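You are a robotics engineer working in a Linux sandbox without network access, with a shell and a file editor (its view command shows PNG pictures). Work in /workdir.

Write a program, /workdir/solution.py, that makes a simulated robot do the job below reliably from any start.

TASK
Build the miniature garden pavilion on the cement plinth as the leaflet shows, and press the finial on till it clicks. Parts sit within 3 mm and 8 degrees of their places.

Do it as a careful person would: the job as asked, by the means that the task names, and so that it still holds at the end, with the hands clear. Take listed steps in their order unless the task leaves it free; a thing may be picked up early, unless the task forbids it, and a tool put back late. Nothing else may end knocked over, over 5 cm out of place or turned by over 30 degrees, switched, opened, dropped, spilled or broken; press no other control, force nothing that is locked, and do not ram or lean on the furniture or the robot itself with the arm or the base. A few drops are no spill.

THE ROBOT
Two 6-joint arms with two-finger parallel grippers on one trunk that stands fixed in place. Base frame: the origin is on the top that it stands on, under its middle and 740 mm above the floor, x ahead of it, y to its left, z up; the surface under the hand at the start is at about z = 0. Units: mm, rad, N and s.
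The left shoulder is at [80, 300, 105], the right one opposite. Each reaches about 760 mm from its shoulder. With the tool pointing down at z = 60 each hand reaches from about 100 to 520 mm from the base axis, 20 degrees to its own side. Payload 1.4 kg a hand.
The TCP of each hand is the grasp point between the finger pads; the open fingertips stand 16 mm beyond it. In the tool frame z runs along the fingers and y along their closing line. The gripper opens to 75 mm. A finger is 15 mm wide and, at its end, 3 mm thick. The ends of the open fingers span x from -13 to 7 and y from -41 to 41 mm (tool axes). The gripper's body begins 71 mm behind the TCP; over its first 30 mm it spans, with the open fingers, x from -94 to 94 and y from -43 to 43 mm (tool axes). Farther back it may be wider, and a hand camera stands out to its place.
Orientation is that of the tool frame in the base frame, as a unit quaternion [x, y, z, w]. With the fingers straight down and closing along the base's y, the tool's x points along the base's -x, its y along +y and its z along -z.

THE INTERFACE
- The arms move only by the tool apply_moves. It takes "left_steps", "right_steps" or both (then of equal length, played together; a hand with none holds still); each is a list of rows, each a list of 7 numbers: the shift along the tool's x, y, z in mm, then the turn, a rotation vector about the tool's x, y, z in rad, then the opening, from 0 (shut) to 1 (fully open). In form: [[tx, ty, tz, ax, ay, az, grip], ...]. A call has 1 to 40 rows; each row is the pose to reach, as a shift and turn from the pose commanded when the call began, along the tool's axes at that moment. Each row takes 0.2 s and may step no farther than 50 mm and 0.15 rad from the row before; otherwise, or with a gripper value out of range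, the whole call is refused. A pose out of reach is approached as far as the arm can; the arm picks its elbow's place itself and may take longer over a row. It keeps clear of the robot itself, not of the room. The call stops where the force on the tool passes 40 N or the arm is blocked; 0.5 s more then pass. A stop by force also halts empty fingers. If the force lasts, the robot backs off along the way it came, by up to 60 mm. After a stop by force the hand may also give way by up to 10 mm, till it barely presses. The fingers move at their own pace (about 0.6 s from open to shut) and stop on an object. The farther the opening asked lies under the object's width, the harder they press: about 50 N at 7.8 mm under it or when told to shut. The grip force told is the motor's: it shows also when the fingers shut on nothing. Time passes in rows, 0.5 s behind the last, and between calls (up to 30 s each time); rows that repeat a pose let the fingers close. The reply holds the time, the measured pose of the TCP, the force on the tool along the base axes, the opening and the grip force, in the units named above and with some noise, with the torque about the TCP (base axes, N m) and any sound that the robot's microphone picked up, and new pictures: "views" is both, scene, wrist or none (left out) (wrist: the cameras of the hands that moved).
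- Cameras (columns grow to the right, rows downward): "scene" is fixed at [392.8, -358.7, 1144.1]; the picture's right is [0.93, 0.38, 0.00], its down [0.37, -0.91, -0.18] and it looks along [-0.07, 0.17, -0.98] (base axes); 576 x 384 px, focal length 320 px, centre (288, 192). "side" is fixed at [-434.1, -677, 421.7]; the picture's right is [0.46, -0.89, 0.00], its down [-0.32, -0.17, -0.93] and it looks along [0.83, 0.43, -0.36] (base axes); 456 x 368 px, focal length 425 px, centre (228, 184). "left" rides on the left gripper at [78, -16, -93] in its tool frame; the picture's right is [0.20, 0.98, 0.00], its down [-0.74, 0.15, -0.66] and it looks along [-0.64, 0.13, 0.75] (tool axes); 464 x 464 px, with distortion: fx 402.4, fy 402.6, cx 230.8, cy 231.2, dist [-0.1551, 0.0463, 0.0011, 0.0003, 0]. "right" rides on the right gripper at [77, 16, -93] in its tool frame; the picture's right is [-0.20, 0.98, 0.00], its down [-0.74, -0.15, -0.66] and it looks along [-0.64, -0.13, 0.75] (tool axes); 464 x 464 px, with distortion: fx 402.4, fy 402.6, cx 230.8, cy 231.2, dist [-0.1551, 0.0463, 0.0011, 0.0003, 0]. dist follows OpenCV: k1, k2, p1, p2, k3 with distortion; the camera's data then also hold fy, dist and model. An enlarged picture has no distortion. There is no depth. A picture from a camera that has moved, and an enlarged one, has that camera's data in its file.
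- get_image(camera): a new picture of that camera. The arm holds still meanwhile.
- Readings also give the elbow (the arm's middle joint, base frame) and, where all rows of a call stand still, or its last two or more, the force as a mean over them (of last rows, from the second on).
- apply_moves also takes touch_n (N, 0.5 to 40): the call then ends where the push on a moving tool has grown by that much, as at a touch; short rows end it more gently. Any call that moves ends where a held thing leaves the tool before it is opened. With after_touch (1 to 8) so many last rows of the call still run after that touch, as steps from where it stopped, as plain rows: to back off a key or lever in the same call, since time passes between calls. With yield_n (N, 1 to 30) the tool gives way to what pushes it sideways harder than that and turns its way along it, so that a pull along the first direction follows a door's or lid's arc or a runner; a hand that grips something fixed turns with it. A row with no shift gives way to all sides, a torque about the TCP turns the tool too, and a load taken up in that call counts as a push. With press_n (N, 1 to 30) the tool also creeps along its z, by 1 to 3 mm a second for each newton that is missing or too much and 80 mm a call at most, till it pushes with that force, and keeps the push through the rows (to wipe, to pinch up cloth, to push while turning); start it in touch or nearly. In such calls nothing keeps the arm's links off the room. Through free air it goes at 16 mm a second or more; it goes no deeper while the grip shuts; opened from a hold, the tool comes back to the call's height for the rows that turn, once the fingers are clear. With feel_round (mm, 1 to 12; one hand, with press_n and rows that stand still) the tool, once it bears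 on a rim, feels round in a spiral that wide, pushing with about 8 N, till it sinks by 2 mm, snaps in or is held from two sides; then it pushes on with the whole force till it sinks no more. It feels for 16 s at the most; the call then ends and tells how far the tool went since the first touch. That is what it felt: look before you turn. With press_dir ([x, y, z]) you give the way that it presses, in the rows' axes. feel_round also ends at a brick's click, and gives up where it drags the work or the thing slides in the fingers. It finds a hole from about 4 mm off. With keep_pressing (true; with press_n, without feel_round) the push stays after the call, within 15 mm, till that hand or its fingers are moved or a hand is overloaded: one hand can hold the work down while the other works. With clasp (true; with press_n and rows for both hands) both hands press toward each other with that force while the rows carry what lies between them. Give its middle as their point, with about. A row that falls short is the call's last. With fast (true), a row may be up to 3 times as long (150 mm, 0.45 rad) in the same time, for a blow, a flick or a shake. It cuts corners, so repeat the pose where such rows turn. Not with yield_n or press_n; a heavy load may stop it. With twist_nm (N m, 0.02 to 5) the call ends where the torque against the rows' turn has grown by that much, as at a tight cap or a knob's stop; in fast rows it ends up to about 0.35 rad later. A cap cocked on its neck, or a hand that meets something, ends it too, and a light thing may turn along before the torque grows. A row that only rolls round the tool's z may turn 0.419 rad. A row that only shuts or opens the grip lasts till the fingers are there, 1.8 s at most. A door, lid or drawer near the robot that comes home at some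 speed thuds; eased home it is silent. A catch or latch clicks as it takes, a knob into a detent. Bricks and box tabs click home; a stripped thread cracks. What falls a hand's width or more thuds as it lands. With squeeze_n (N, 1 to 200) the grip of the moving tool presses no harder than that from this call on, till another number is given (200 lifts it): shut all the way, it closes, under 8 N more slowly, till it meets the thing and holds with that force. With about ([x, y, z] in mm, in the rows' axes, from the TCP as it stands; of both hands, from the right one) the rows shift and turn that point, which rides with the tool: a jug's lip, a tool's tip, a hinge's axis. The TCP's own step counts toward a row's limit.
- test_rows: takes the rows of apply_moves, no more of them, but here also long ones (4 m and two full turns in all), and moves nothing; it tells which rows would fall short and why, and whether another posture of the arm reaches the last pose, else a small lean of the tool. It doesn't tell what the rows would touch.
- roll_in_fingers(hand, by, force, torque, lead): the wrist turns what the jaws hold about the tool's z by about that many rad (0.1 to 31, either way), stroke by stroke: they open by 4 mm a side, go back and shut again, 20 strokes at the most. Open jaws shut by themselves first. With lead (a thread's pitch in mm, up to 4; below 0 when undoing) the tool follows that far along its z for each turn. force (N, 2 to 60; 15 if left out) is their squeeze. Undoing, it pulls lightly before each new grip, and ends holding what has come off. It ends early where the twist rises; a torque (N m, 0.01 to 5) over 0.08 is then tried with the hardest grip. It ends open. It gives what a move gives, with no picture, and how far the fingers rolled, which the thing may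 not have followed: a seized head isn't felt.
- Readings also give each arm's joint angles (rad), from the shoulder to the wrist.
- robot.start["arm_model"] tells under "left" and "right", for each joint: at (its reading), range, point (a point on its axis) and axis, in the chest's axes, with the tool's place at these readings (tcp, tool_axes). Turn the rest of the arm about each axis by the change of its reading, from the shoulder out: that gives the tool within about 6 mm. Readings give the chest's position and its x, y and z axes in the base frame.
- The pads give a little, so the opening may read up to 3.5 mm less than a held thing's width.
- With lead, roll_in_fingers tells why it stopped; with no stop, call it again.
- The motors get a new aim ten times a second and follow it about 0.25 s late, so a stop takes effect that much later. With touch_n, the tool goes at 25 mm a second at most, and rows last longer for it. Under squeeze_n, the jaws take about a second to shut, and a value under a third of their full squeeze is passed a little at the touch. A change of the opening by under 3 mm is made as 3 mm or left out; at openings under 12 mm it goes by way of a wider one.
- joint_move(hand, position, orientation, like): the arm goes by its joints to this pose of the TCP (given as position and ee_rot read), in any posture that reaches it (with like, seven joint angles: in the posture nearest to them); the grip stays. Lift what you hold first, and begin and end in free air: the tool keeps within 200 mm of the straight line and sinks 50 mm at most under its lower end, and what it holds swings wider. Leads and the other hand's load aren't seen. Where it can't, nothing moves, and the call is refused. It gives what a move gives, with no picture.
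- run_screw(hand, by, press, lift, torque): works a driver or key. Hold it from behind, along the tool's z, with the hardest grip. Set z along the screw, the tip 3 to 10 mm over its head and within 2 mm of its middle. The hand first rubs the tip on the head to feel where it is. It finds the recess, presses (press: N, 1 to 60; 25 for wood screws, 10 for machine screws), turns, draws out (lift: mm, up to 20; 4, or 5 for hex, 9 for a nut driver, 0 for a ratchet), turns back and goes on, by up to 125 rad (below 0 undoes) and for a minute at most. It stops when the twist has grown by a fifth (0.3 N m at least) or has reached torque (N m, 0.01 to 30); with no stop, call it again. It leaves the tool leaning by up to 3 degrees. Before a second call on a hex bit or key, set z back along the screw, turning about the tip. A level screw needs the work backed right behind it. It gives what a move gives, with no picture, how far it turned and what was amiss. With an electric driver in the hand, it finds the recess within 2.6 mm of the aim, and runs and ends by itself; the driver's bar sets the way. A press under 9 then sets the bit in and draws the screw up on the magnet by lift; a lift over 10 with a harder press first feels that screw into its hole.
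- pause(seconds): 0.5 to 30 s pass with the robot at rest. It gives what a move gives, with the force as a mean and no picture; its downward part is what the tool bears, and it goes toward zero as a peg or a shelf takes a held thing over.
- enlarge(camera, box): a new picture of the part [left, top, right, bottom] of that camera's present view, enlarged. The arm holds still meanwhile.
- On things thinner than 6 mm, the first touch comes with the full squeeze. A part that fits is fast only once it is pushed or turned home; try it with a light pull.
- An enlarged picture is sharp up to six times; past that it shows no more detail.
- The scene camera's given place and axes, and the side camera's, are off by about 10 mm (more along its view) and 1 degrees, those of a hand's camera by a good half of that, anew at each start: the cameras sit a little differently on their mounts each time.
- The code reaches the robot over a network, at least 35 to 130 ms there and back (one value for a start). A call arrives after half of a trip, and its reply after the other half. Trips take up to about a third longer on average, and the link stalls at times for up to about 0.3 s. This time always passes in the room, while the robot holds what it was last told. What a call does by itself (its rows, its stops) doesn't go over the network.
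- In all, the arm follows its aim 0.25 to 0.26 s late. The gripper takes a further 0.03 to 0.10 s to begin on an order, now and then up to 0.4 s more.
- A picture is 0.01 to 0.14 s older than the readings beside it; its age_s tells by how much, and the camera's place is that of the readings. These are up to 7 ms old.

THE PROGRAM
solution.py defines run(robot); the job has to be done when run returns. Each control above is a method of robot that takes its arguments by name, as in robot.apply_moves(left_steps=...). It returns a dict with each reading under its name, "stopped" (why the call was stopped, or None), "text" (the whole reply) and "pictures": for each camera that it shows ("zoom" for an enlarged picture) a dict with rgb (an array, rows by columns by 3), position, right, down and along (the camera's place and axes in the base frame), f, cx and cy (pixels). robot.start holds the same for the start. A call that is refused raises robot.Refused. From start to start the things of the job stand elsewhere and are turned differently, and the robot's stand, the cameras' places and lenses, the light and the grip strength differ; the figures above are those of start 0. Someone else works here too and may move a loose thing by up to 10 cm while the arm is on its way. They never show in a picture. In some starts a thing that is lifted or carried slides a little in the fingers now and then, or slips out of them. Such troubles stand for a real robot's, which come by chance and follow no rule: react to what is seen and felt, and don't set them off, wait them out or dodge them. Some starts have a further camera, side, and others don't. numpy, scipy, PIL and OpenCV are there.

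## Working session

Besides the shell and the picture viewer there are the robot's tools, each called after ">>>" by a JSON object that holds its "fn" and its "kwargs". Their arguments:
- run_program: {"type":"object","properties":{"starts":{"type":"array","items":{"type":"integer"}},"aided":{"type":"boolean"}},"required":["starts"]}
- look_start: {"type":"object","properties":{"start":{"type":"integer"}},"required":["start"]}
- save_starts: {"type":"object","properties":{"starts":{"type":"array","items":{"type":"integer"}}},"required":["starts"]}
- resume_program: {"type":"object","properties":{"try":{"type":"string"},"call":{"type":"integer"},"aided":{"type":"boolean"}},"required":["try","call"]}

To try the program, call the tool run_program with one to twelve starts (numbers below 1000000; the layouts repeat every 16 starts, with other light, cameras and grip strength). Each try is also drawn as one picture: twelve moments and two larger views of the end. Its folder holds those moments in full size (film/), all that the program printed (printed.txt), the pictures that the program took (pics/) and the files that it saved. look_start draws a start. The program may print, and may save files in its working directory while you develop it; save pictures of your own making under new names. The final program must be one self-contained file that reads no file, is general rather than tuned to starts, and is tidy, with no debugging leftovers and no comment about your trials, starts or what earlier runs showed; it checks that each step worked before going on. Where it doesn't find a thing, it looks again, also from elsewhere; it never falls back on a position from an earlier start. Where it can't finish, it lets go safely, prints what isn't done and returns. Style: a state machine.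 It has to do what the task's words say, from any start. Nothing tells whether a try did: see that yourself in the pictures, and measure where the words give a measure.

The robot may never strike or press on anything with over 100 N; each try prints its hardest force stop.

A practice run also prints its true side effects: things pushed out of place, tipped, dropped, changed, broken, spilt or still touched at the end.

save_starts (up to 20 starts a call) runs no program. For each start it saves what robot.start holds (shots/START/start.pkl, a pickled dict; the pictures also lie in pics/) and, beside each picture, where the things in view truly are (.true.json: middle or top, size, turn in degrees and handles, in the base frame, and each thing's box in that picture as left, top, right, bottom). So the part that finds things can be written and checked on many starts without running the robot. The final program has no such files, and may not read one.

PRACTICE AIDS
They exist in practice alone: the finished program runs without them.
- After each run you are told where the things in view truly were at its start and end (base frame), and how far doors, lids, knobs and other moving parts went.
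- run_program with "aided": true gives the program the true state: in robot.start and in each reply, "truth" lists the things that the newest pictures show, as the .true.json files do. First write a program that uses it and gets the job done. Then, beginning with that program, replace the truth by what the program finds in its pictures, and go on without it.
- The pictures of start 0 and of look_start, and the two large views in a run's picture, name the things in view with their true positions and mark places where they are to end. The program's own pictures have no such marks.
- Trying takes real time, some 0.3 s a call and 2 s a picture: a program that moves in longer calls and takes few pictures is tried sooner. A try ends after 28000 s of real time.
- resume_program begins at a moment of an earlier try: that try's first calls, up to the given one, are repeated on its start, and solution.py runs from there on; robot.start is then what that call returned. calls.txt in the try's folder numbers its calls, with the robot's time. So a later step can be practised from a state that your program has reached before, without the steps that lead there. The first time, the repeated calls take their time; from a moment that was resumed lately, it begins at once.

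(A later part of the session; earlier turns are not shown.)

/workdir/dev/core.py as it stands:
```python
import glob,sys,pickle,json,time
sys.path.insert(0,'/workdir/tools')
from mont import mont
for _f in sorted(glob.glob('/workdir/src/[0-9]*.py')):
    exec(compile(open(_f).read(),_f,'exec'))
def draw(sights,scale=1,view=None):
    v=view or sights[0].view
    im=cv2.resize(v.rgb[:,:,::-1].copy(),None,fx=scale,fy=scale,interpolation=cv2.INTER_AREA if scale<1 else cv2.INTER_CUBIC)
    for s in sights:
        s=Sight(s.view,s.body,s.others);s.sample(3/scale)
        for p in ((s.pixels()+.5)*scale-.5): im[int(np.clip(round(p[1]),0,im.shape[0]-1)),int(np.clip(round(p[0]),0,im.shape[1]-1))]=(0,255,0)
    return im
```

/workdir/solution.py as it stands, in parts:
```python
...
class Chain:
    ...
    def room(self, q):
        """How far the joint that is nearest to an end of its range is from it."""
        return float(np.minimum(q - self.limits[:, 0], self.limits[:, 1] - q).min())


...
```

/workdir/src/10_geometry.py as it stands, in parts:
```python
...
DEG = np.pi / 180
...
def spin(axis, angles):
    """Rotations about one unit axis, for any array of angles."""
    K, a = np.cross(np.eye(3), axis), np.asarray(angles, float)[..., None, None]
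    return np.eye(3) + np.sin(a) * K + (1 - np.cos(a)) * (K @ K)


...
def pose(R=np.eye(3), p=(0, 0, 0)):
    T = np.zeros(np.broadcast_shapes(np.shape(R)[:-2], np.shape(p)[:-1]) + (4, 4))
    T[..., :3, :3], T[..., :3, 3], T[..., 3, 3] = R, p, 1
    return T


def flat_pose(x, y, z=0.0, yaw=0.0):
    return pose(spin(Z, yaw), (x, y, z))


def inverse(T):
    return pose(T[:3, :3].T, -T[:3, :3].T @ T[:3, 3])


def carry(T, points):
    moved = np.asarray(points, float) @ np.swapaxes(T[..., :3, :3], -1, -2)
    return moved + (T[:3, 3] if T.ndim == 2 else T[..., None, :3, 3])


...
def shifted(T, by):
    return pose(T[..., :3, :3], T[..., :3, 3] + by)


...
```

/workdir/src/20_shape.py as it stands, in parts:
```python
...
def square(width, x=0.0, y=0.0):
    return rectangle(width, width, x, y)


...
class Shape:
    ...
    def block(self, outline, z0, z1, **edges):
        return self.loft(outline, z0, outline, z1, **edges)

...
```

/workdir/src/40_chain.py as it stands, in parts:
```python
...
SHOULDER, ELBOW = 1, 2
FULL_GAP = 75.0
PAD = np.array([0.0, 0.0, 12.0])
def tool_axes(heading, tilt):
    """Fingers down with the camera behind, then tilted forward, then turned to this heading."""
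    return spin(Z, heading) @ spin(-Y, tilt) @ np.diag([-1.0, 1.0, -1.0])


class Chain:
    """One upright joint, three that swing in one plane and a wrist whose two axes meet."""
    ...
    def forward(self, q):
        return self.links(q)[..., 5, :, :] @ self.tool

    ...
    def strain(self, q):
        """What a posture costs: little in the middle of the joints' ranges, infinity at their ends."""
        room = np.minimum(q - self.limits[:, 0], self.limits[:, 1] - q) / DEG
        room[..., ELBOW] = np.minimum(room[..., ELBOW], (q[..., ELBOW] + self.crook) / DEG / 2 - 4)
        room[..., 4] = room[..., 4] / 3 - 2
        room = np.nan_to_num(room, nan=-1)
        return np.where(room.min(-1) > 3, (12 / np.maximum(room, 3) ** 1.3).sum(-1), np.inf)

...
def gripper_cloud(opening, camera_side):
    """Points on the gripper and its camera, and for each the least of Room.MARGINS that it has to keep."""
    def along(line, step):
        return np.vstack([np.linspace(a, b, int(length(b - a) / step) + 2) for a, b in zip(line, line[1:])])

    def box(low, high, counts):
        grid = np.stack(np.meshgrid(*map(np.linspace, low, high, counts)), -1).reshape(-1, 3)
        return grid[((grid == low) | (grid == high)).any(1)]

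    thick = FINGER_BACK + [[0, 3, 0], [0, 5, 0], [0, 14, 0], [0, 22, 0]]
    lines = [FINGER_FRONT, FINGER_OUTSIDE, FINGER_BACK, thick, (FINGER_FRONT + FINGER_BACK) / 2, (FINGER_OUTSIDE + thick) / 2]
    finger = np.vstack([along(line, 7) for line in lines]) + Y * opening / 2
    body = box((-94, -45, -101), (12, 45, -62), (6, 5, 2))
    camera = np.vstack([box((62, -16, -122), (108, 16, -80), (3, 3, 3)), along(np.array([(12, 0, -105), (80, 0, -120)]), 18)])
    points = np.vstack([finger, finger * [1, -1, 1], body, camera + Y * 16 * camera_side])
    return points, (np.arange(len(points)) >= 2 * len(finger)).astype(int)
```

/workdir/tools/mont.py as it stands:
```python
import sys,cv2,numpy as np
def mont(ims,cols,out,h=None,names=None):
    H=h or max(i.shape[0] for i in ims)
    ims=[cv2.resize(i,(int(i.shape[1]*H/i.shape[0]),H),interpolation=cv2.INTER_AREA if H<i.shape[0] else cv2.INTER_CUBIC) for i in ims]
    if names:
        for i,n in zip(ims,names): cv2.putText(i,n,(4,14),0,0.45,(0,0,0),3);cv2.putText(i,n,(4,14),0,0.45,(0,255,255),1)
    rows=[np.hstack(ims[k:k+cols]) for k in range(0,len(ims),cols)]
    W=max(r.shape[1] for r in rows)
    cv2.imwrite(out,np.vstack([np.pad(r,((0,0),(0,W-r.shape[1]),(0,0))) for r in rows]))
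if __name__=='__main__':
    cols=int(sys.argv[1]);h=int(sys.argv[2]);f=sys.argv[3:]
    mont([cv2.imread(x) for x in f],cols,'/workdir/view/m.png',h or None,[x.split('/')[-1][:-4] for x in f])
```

View /workdir/view/m.png

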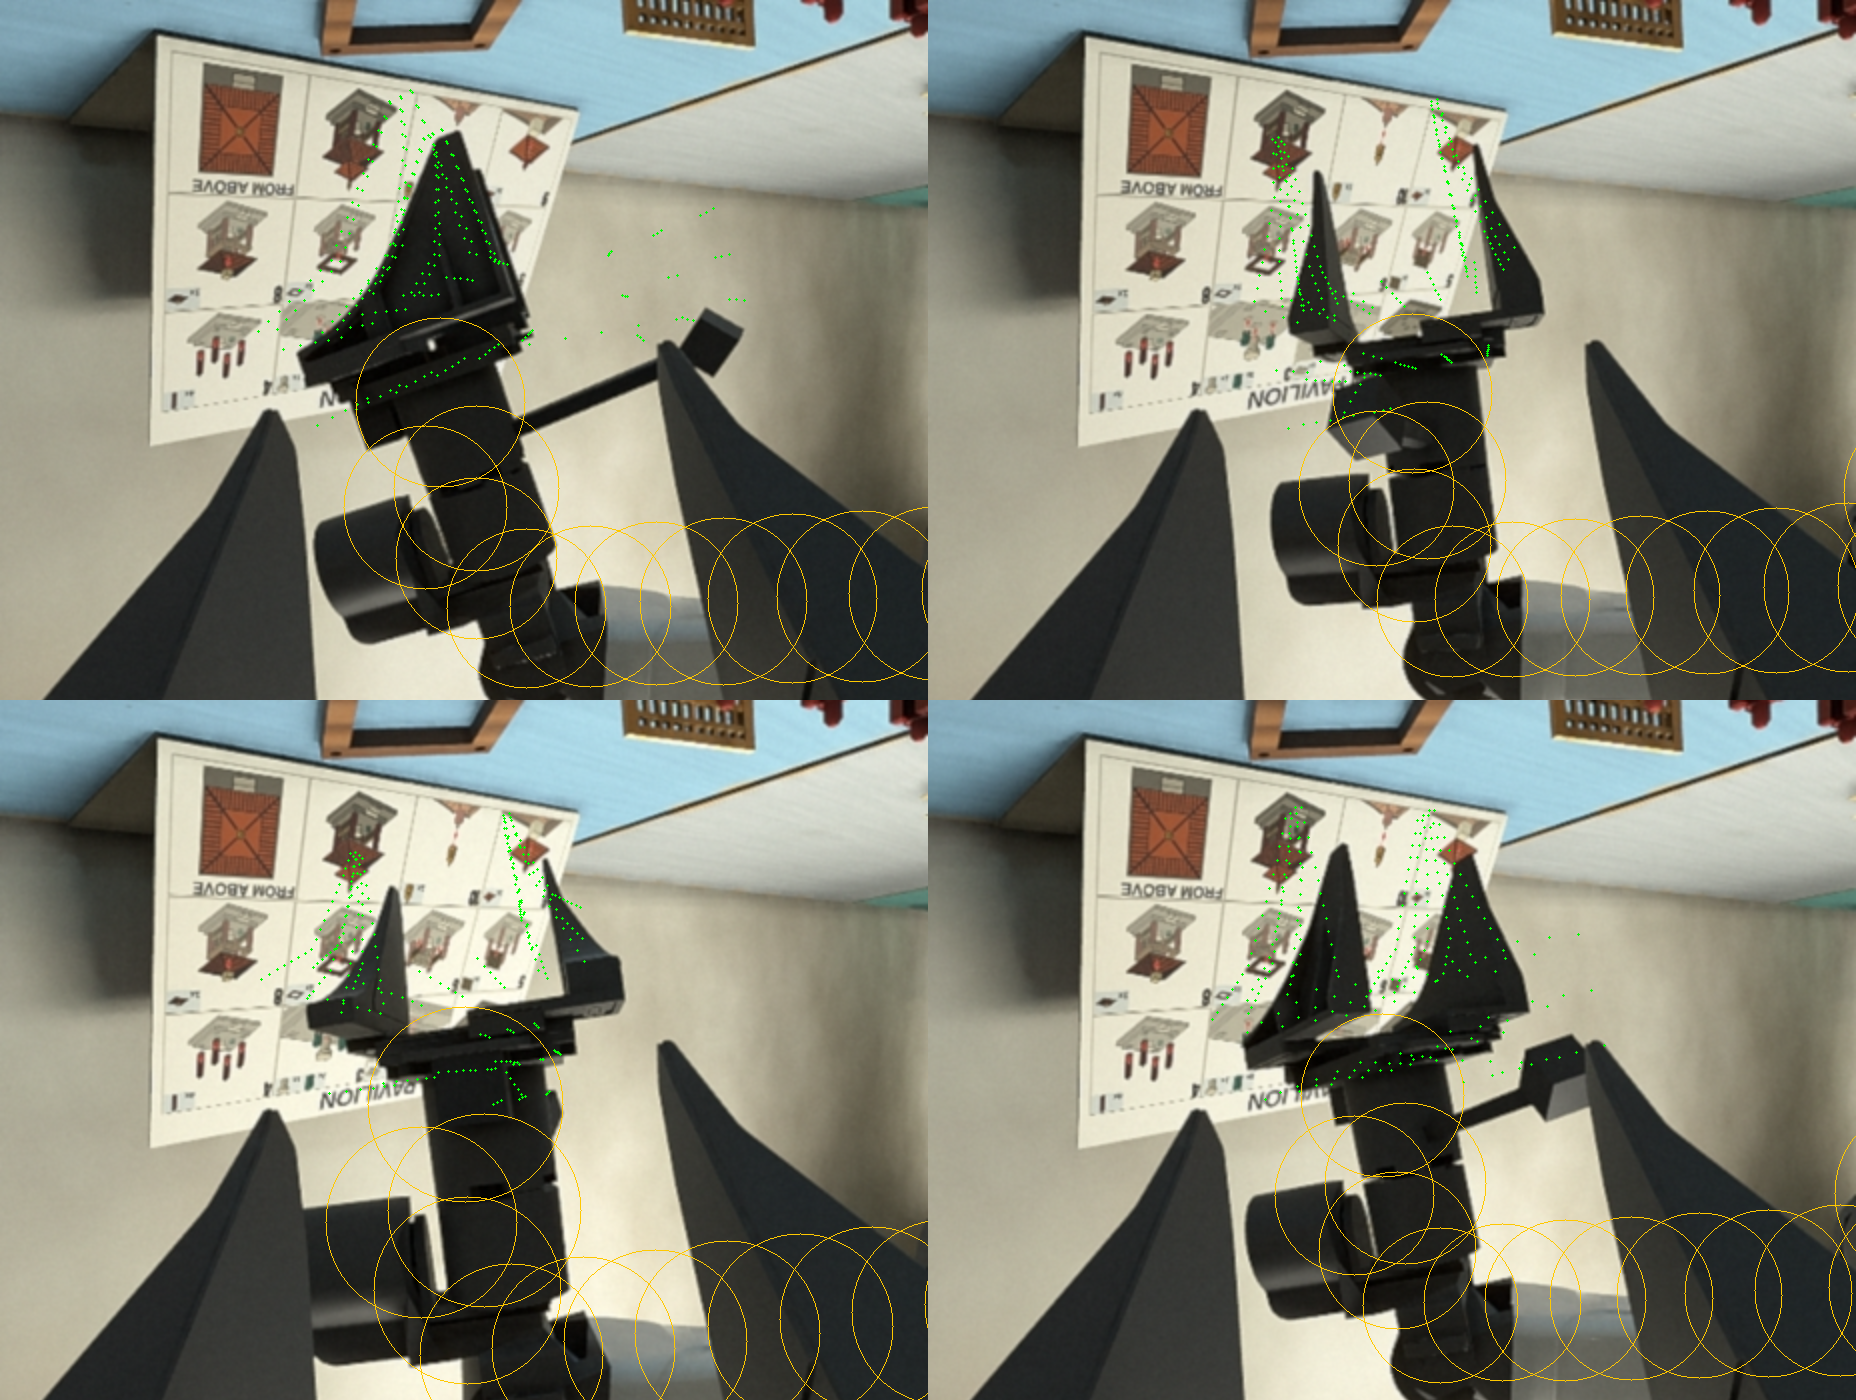

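```bash
cd /workdir; python3 - <<'E'
s=open('src/40_chain.py').read()
s=s.replace("""    camera = np.vstack([box((62, -16, -122), (108, 16, -80), (3, 3, 3)), along(np.array([(12, 0, -105), (80, 0, -120)]), 18)])
""","""    camera = np.vstack([carry(pose(spin(Y, -41 * DEG), (88, 0, -106)), box((-17, -17, -17), (17, 17, 17), (3, 3, 3))),
                        along(np.array([(0, 0, -115), (70, 0, -115)]), 18)])
""")
open('src/40_chain.py','w').write(s)
E
cat > src/50_room.py <<'E'


# ----------------------------------------------------------------------------
# Planning: a height map of what stands on the table, and ways that keep clear of it.
# ----------------------------------------------------------------------------

class Room:
    """bodies: (shape, pose) pairs; bounds: the part of the room that the arms keep to; spheres: the other arm."""
    CELL, ORIGIN, SIZE = 2.0, np.array([-400.0, -1000.0]), (660, 1000)
    MARGINS = np.array([2, 6, 12, 20, 32, 46, 52, 60, 70])
    LINK = 5
    COSTS = np.array([np.inf, 3.0, 1.0, 0.25, 0.0])

    def __init__(self, bodies, bounds, spheres):
        self.spheres = spheres
        self.top = np.full(self.SIZE, 900.0, np.float32)
        low, high = self.cells(np.array(bounds))
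        self.top[low[0]:high[0], low[1]:high[1]] = 0
        for shape, T in bodies:
            for corners, faces in zip(shape.solids, shape.faces):
                self.paint(carry(T, corners), faces @ inverse(T))
        maps, grown, steps = [], self.top, 0
        for margin in self.MARGINS:
            while steps * self.CELL < margin:
                grown = cv2.dilate(grown, cv2.getStructuringElement((cv2.MORPH_RECT, cv2.MORPH_CROSS, cv2.MORPH_CROSS)[steps % 3], (3, 3)))
                steps += 1
            maps.append(grown + (0.75 * margin - 0.5))
        self.maps = np.array(maps, np.float32)

    def cells(self, points):
        return np.clip(((points[..., :2] - self.ORIGIN) / self.CELL + 0.5).astype(int), 0, np.array(self.SIZE) - 1)

    def paint(self, corners, faces):
        low, high = self.cells(corners.min(0)), self.cells(corners.max(0)) + 1
        grid = np.stack(np.mgrid[low[0]:high[0], low[1]:high[1]], -1) * self.CELL + self.ORIGIN
        slope = np.where(np.abs(faces[:, 2]) < 1e-3, 1e-3, faces[:, 2])
        z = -(grid @ faces[:, :2].T + faces[:, 3] - 0.05) / slope
        top, bottom = z[..., slope > 0].min(-1), z[..., slope < 0].max(-1)
        patch = self.top[low[0]:high[0], low[1]:high[1]]
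        np.maximum(patch, np.where(top >= bottom, top, 0), out=patch)

    def freedom(self, points, grades):
        """For each set of points: 0 if one is closer than its margin, up to 4 if all keep three margins more."""
        cells = self.cells(points)
        cells = cells[..., 0] * self.SIZE[1] + cells[..., 1] + grades * self.top.size
        return sum((points[..., 2] > self.maps.take(cells + k * self.top.size)).all(-1).astype(int) for k in range(4))

    def cost(self, arm, q, opening, load=None):
        """What each posture costs for coming near things, the other arm or the arm itself."""
        q = q + arm.joints.offsets
        points, grades = gripper_cloud(round(opening), arm.camera_side)
        if load is not None:
            points, grades = np.vstack([points, load]), np.r_[grades, np.zeros(len(load), int)]
        points, bones = carry(arm.chain.forward(q), points), arm.chain.bones(q)
        freedom = np.minimum(self.freedom(points, grades), self.freedom(bones[..., 3:, :], self.LINK))
        coarse = np.concatenate([points[..., 5::12, :], points[..., grades > 0, :][..., -32::3, :]], -2)
        own = np.linalg.norm(coarse[..., None, :] - bones[..., None, :9, :], axis=-1).min((-1, -2)) - 50
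        other = np.linalg.norm(np.concatenate([coarse, bones], -2)[..., None, :] - self.spheres, axis=-1).min((-1, -2)) - 95
        return self.COSTS[np.minimum(freedom, np.clip(np.minimum(own, other) // 8 + 1, 0, 4).astype(int))]


def rising(arm, tools, straight):
    """Joint paths away from tool poses: straight up, then by the shoulder alone, which is always in reach."""
    column = arm.solve(shifted(tools[..., None, :, :], Z * np.linspace(0, straight, int(straight / 14) + 2)[:, None]))
    lever = np.linalg.norm(tools[..., :2, 3] - arm.chain.base[:2], axis=-1)
    swing = np.array([10, 22, 36, 52]) / np.maximum(lever[..., None], 250)
    return np.concatenate([column, column[..., -1:, :] - swing[..., None] * np.eye(6)[SHOULDER]], -2)


def approach_costs(arm, room, tools, straight, opening):
    """What it costs to bring the tool down to each of these poses, and away again."""
    paths = rising(arm, tools, straight)
    costs = arm.chain.strain(paths).max(-1)
    for pick in slice(0, 1), slice(1, None):
        open_ = np.isfinite(costs)
        if open_.any():
            costs[open_] += room.cost(arm, paths[open_][:, pick], opening).mean(-1)
    return costs


def route(arm, room, goal, load=None):
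    """A joint path through free air from where the arm is to goal, or None."""
    def through(*stops):
        stops = [arm.q, *stops, goal]
        legs = [np.linspace(a, b, int(np.abs(b - a).max() / (1.6 * DEG)) + 2)[1:] for a, b in zip(stops, stops[1:])]
        path = np.vstack(legs)
        costs = room.cost(arm, path, arm.opening, load)
        leaving = np.logical_and.accumulate(~np.isfinite(costs)) & (np.arange(len(path)) < 4)
        return np.where(leaving, 10, costs).sum() + 0.03 * len(path), path

    def raised(q, degrees):
        return np.clip(q - np.eye(6)[SHOULDER] * degrees * DEG, *(arm.chain.limits + [0.08, -0.08]).T)

    tries = [through()]
    for first, last in (5, 5), (12, 12), (22, 22), (35, 35), (10, 35), (35, 10), (55, 55):
        if min(cost for cost, _ in tries) > 0.03 * len(tries[0][1]) + 1.2:
            tries.append(through(raised(arm.q, first), raised(goal, last)))
    random = np.random.default_rng(0)
    for _ in range(40):
        if not np.isfinite(min(cost for cost, _ in tries)):
            middle = raised((arm.q + goal + arm.home) / 3 + random.normal(size=6) * 0.4, 0)
            tries.append(through(raised(arm.q, random.uniform(0, 30)), middle, raised(goal, random.uniform(0, 30))))
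    cost, path = min(tries, key=lambda each: each[0])
    return path if np.isfinite(cost) else None


class Grasp:
    """The tool's pose in a part's frame, and how wide the part is there."""

    def __init__(self, hold, tilt):
        x, y, z, way, self.width, cost = hold
        R = tool_axes(way * DEG, tilt * DEG)
        self.T, self.tilt = pose(R, np.array([x, y, z]) - R @ PAD), tilt
        self.cost = cost + (min(abs(tilt - 12), 60) / 40) ** 2


@lru_cache(maxsize=None)
def grasps_of(kind):
    return [Grasp(hold, tilt) for hold in kind.holds for tilt in range(-30, 111, 10)]


def grasp_costs(arm, room, kind, T, straight, play):
    """For each grasp of a part at T: the cost of its best way in, and the part's equal pose that goes with it."""
    grasps, equals = grasps_of(kind), kind.equals(T)
    tools = equals @ np.array([grasp.T for grasp in grasps])[:, None]
    widths, costs = np.array([grasp.width for grasp in grasps]), np.empty(tools.shape[:2])
    for width in set(widths):
        costs[widths == width] = approach_costs(arm, room, tools[widths == width], straight, min(width + play, FULL_GAP))
    return costs.min(1), equals[costs.argmin(1)]
E
cat > dev/truth.py <<'E'
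from core import *
NAMES={'cement plinth':PLINTH,'step block':STEP,'miniature table':TABLE,'drum stool':STOOL,'grooved post':POST,'low railing':RAILING,'lattice screen':SCREEN,'beam frame':FRAME,'large roof':LARGE_ROOF,'small roof':SMALL_ROOF,'finial':FINIAL,'parts holder':RACK,'leaflet':LEAFLET}
def true_pose(t):
    k=NAMES[t['name']];x,y,z=t['centre'];T=flat_pose(x,y,t['foot_top_z'][0],t['yaw']*DEG)
    if k is PLINTH: T=T@flat_pose(0,15)
    if k is FINIAL and t['tilt']>45: T=pose(spin(Z,t['yaw']*DEG)@spin(Y,t['tilt']*DEG),[x,y,6.5])@flat_pose(0,0,-13.5)
    return k,T
def layout(n):
    d={}
    for f in glob.glob(f'/workdir/shots/{n%16}/pics/*.true.json'):
        for x in json.load(open(f))['things']: d[(x['name'],tuple(x['centre']))]=x
    L=[true_pose(t) for t in d.values()]
    if not any(k is RACK for k,_ in L): L.append((RACK,[T for k,T in L if k is SCREEN][0]@flat_pose(0,-47,-6)))
    return L
def start(n): return pickle.load(open(f'/workdir/shots/{n%16}/start.pkl','rb'))
E
cat > dev/t_plan.py <<'E'
from truth import *
import types
class FA:
    def __init__(s,st,side):
        s.side=side;s.chain=Chain(st,side);s.joints=types.SimpleNamespace(offsets=np.zeros(6));s.camera_side=1 if side=='right' else -1;s.home=np.array([0,-60,140,-60,90,0])*DEG;s.q=s.home
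    def solve(s,T): return s.chain.solve(T)
BASE=Shape().block(square(90),0,150)
def describe(g): return f'{g.tilt}'
for n in map(int,sys.argv[1:]):
    t0=time.time();st=start(n);arms=[FA(st,s) for s in('left','right')];L=layout(n);P=[T for k,T in L if k is PLINTH][0]
    fixed=[(BASE,flat_pose(60,y)) for y in(-300,300)]+[(Shape().block(square(70),0,900),np.eye(4))]
    out=[]
    for step in LEAFLET_STEPS:
        for pl in step:
            i=[j for j,(k,T) in enumerate(L) if k is pl.kind and not hasattr(T,'x')][0];k,T=L[i];res=[]
            for a,b in(arms,arms[::-1]):
                sp=b.chain.bones(b.home);bounds=[(-300,-900),(740,800)]
                r1=Room(fixed+[(k_.shape,T_) for k_,T_ in L],bounds,sp)
                c1,_=grasp_costs(a,r1,k,T,16 if T[2,3]>4 and k is not FINIAL else 4,20)
                best=None
                for drop in((0,20,40,60) if pl.depth>50 else (0,)):
                    G=shifted(P@pl.T,Z*drop)
                    r2=Room(fixed+[(k_.shape,T_) for j,(k_,T_) in enumerate(L) if j!=i]+[(k.shape,G)],bounds,sp)
                    c2,_=grasp_costs(a,r2,k,G,pl.depth+5-drop,10);c2=c2+drop/20
                    best=c2 if best is None else np.minimum(best,c2)
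                tot=c1+best+[g.cost for g in grasps_of(k)];j=tot.argmin()
                res.append((tot[j],a.side[0],grasps_of(k)[j].tilt,c1.min(),best.min()))
            r=min(res)
            out.append(f'{k.name.split()[-1][:5]}:{r[1]}{r[2]}/{r[0]:.0f}' if np.isfinite(r[0]) else f'**{k.name}(pick {res[0][3]:.0f},{res[1][3]:.0f} put {res[0][4]:.0f},{res[1][4]:.0f})')
            class Built(np.ndarray): x=1
            L[i]=(k,(P@pl.T).view(Built))
    print(n,' '.join(out),f'{time.time()-t0:.0f}s',flush=True)
E
cd dev; export OMP_NUM_THREADS=1; (python3 t_plan.py 0 1 2 3 4 5 6 7 > /tmp/a &  python3 t_plan.py 8 9 10 11 12 13 14 15 >/tmp/b; wait); cat /tmp/a /tmp/b
```

```text
0 **step block(pick inf,2 put inf,4) stool:r20/6 stool:r30/6 table:r30/6 post:r30/8 post:r30/8 post:r30/8 post:r40/8 **lattice screen(pick 2,2 put 7,inf) raili:r30/7 raili:r20/7 frame:r30/9 roof:r40/8 roof:r40/10 finia:r60/11 6s
1 block:r10/8 stool:r40/8 stool:r20/6 table:r20/6 post:l10/8 post:l20/8 post:r30/8 post:r20/8 scree:l30/7 raili:l20/7 raili:r20/6 frame:l10/8 roof:r20/7 roof:r30/7 finia:r60/11 8s
2 block:l30/9 stool:r10/7 stool:r30/6 table:r10/6 post:r30/8 post:r20/8 post:r20/8 post:r20/8 scree:r40/8 raili:r20/6 raili:r20/6 frame:r30/9 roof:r30/7 roof:r30/7 **finial(pick inf,inf put 5,5) 7s
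3 **step block(pick 2,2 put 4,4) stool:l20/6 stool:l30/6 table:r20/6 post:l10/8 post:l10/8 post:l10/9 post:l10/8 scree:l30/7 raili:l20/6 raili:l20/7 frame:l0/7 roof:r40/8 roof:r40/8 finia:r60/10 8s
4 block:r-20/8 stool:r30/6 stool:r30/6 table:r20/6 post:l20/9 post:r30/8 post:r20/8 post:r20/8 scree:r30/7 raili:r20/7 raili:r20/6 frame:l30/9 roof:r30/7 roof:r30/7 finia:r60/11 7s
5 block:r10/8 stool:r20/6 stool:r20/6 table:r10/6 post:l10/11 post:r30/8 post:l20/8 post:r20/8 scree:r40/8 raili:r30/8 raili:l20/6 frame:l20/9 roof:r20/7 roof:r30/8 finia:r60/12 8s
6 **step block(pick inf,2 put 5,4) stool:r20/6 stool:r20/6 table:r20/6 post:l20/8 post:r30/8 post:r30/8 post:l20/8 scree:l30/7 raili:l20/6 raili:l40/8 frame:l10/9 roof:r30/7 roof:r30/9 **finial(pick inf,5 put 5,4) 8s
7 block:l30/8 stool:r20/6 stool:r20/6 table:r-10/8 post:l20/9 post:r30/8 post:r30/8 post:r30/8 scree:r40/7 raili:l40/8 raili:r20/6 frame:l30/9 roof:r30/7 roof:r40/8 **finial(pick inf,8 put 4,4) 7s
8 block:r10/7 stool:r10/6 stool:r20/6 table:r0/7 post:r30/8 post:r20/8 post:r20/8 post:r20/8 scree:r30/6 **low railing(pick 2,2 put 7,7) raili:r20/7 frame:r30/9 roof:r30/7 roof:r30/7 **finial(pick inf,inf put 4,4) 6s
9 block:r10/8 stool:r20/6 stool:r30/6 table:r10/6 post:r20/8 post:r30/8 post:r10/8 post:r20/8 scree:r20/7 raili:r20/6 raili:r20/6 frame:r0/7 roof:r20/7 roof:r30/7 **finial(pick inf,inf put 4,5) 7s
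10 block:l20/7 stool:l20/6 stool:l20/6 table:l20/6 post:l30/8 post:l20/8 post:l20/8 **grooved post(pick 3,inf put 5,6) scree:l30/7 **low railing(pick 2,inf put inf,8) raili:l40/9 frame:l30/9 roof:l30/7 roof:l30/9 finia:l90/11 7s
11 block:r10/7 stool:r20/6 stool:r20/6 table:r10/7 post:r30/8 post:r30/8 post:r30/8 post:r20/8 scree:r30/7 raili:r20/8 **low railing(pick 2,2 put inf,inf) frame:r30/9 roof:r30/7 roof:r30/8 finia:r60/10 7sTraceback (most recent call last):
  File "/workdir/dev/t_plan.py", line 15, in <module>
    i=[j for j,(k,T) in enumerate(L) if k is pl.kind and not hasattr(T,'x')][0];k,T=L[i];res=[]
      ~~~~~~~~~~~~~~~~~~~~~~~~~~~~~~~~~~~~~~~~~~~~~~~~~~~~~~~~~~~~~~~~~~~~~~^^^
IndexError: list index out of range
```

```bash
cd /workdir && ls -la . src old dev tools runs
```

```text
.:
total 80
drwxr-xr-x 12 agent agent  4096 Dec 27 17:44 .
drwxr-xr-x 22 root  root   4096 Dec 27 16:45 ..
drwxr-xr-x  2 agent agent  4096 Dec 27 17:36 __pycache__
drwxr-xr-x  2 agent agent  4096 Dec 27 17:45 dev
drwxr-xr-x  2 agent agent  4096 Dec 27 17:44 old
drwxr-xr-x  2 agent agent  4096 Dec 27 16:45 pics
drwxr-xr-x 12 agent agent  4096 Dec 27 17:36 runs
drwxr-xr-x 18 agent agent  4096 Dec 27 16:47 shots
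-rw-r--r--  1 agent agent 24718 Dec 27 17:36 solution.py
drwxr-xr-x  2 agent agent  4096 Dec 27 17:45 src
drwxr-xr-x  3 agent agent  4096 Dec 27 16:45 start0
drwxr-xr-x  2 agent agent  4096 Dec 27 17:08 tools
drwxr-xr-x  2 agent agent  4096 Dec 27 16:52 view

dev:
total 180
drwxr-xr-x  2 agent agent  4096 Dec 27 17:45 .
drwxr-xr-x 12 agent agent  4096 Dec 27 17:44 ..
-rw-r--r--  1 agent agent  1217 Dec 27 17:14 a4.py
-rw-r--r--  1 agent agent  1206 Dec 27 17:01 a_arm.py
-rw-r--r--  1 agent agent  2860 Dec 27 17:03 a_arm2.py
-rw-r--r--  1 agent agent   798 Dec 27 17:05 a_arm3.py
-rw-r--r--  1 agent agent 50882 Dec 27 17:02 arm13.pkl
-rw-r--r--  1 agent agent   618 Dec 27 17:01 core.py
-rw-r--r--  1 agent agent  5586 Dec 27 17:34 fing.pkl
-rw-r--r--  1 agent agent  3722 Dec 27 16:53 kin0.py
-rw-r--r--  1 agent agent   541 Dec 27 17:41 leaf.py
-rw-r--r--  1 agent agent  1089 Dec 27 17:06 m2.py
-rw-r--r--  1 agent agent  3214 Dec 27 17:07 m3.py
-rw-r--r--  1 agent agent  1254 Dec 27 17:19 m4.py
-rw-r--r--  1 agent agent  1622 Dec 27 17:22 m5.py
-rw-r--r--  1 agent agent  1580 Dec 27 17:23 m6.py
-rw-r--r--  1 agent agent  4107 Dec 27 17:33 m7.py
-rw-r--r--  1 agent agent  1343 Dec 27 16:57 m_plinth.py
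-rw-r--r--  1 agent agent  2933 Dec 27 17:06 meas.py
-rw-r--r--  1 agent agent   991 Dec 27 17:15 mock.py
-rw-r--r--  1 agent agent  3518 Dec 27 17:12 p1.py
-rw-r--r--  1 agent agent  1383 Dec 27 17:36 p11.py
-rw-r--r--  1 agent agent  2266 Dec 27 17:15 p2.py
-rw-r--r--  1 agent agent  2153 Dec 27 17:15 pa.py
-rw-r--r--  1 agent agent   922 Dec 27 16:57 plinthviews.pkl
-rw-r--r--  1 agent agent   762 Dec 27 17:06 rackcams.pkl
-rw-r--r--  1 agent agent  1289 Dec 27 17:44 t_chain.py
-rw-r--r--  1 agent agent  1996 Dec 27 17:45 t_plan.py
-rw-r--r--  1 agent agent  1000 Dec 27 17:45 truth.py
-rw-r--r--  1 agent agent  7659 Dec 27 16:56 vis0.py

old:
total 36
drwxr-xr-x  2 agent agent  4096 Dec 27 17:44 .
drwxr-xr-x 12 agent agent  4096 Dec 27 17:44 ..
-rw-r--r--  1 agent agent  1840 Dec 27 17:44 10_geometry.py
-rw-r--r--  1 agent agent  3746 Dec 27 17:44 20_shape.py
-rw-r--r--  1 agent agent 12845 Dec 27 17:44 30_vision.py
-rw-r--r--  1 agent agent  2751 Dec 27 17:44 40_arm.py

runs:
total 48
drwxr-xr-x 12 agent agent 4096 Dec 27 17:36 .
drwxr-xr-x 12 agent agent 4096 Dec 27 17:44 ..
drwxr-xr-x  3 agent agent 4096 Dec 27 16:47 002_start1
drwxr-xr-x  4 agent agent 4096 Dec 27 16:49 003_start1
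drwxr-xr-x  4 agent agent 4096 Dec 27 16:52 004_start1
drwxr-xr-x  4 agent agent 4096 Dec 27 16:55 005_start1
drwxr-xr-x  4 agent agent 4096 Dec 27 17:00 006_start13
drwxr-xr-x  4 agent agent 4096 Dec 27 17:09 007_start13
drwxr-xr-x  4 agent agent 4096 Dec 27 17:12 008_start13
drwxr-xr-x  4 agent agent 4096 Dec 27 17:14 009_start13
drwxr-xr-x  4 agent agent 4096 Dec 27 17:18 010_start13
drwxr-xr-x  4 agent agent 4096 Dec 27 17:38 011_start13

src:
total 48
drwxr-xr-x  2 agent agent 4096 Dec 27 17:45 .
drwxr-xr-x 12 agent agent 4096 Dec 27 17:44 ..
-rw-r--r--  1 agent agent 2570 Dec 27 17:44 10_geometry.py
-rw-r--r--  1 agent agent 4371 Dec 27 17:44 20_shape.py
-rw-r--r--  1 agent agent 6238 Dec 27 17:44 25_parts.py
-rw-r--r--  1 agent agent 3267 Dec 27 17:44 30_belief.py
-rw-r--r--  1 agent agent 6797 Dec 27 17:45 40_chain.py
-rw-r--r--  1 agent agent 6881 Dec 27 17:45 50_room.py

tools:
total 24
drwxr-xr-x  2 agent agent 4096 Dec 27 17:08 .
drwxr-xr-x 12 agent agent 4096 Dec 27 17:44 ..
-rwxr-xr-x  1 agent agent   97 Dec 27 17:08 build.sh
-rw-r--r--  1 agent agent  767 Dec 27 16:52 mont.py
-rw-r--r--  1 agent agent 1468 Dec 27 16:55 remosaic.py
-rw-r--r--  1 agent agent  651 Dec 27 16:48 sheet.py
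```

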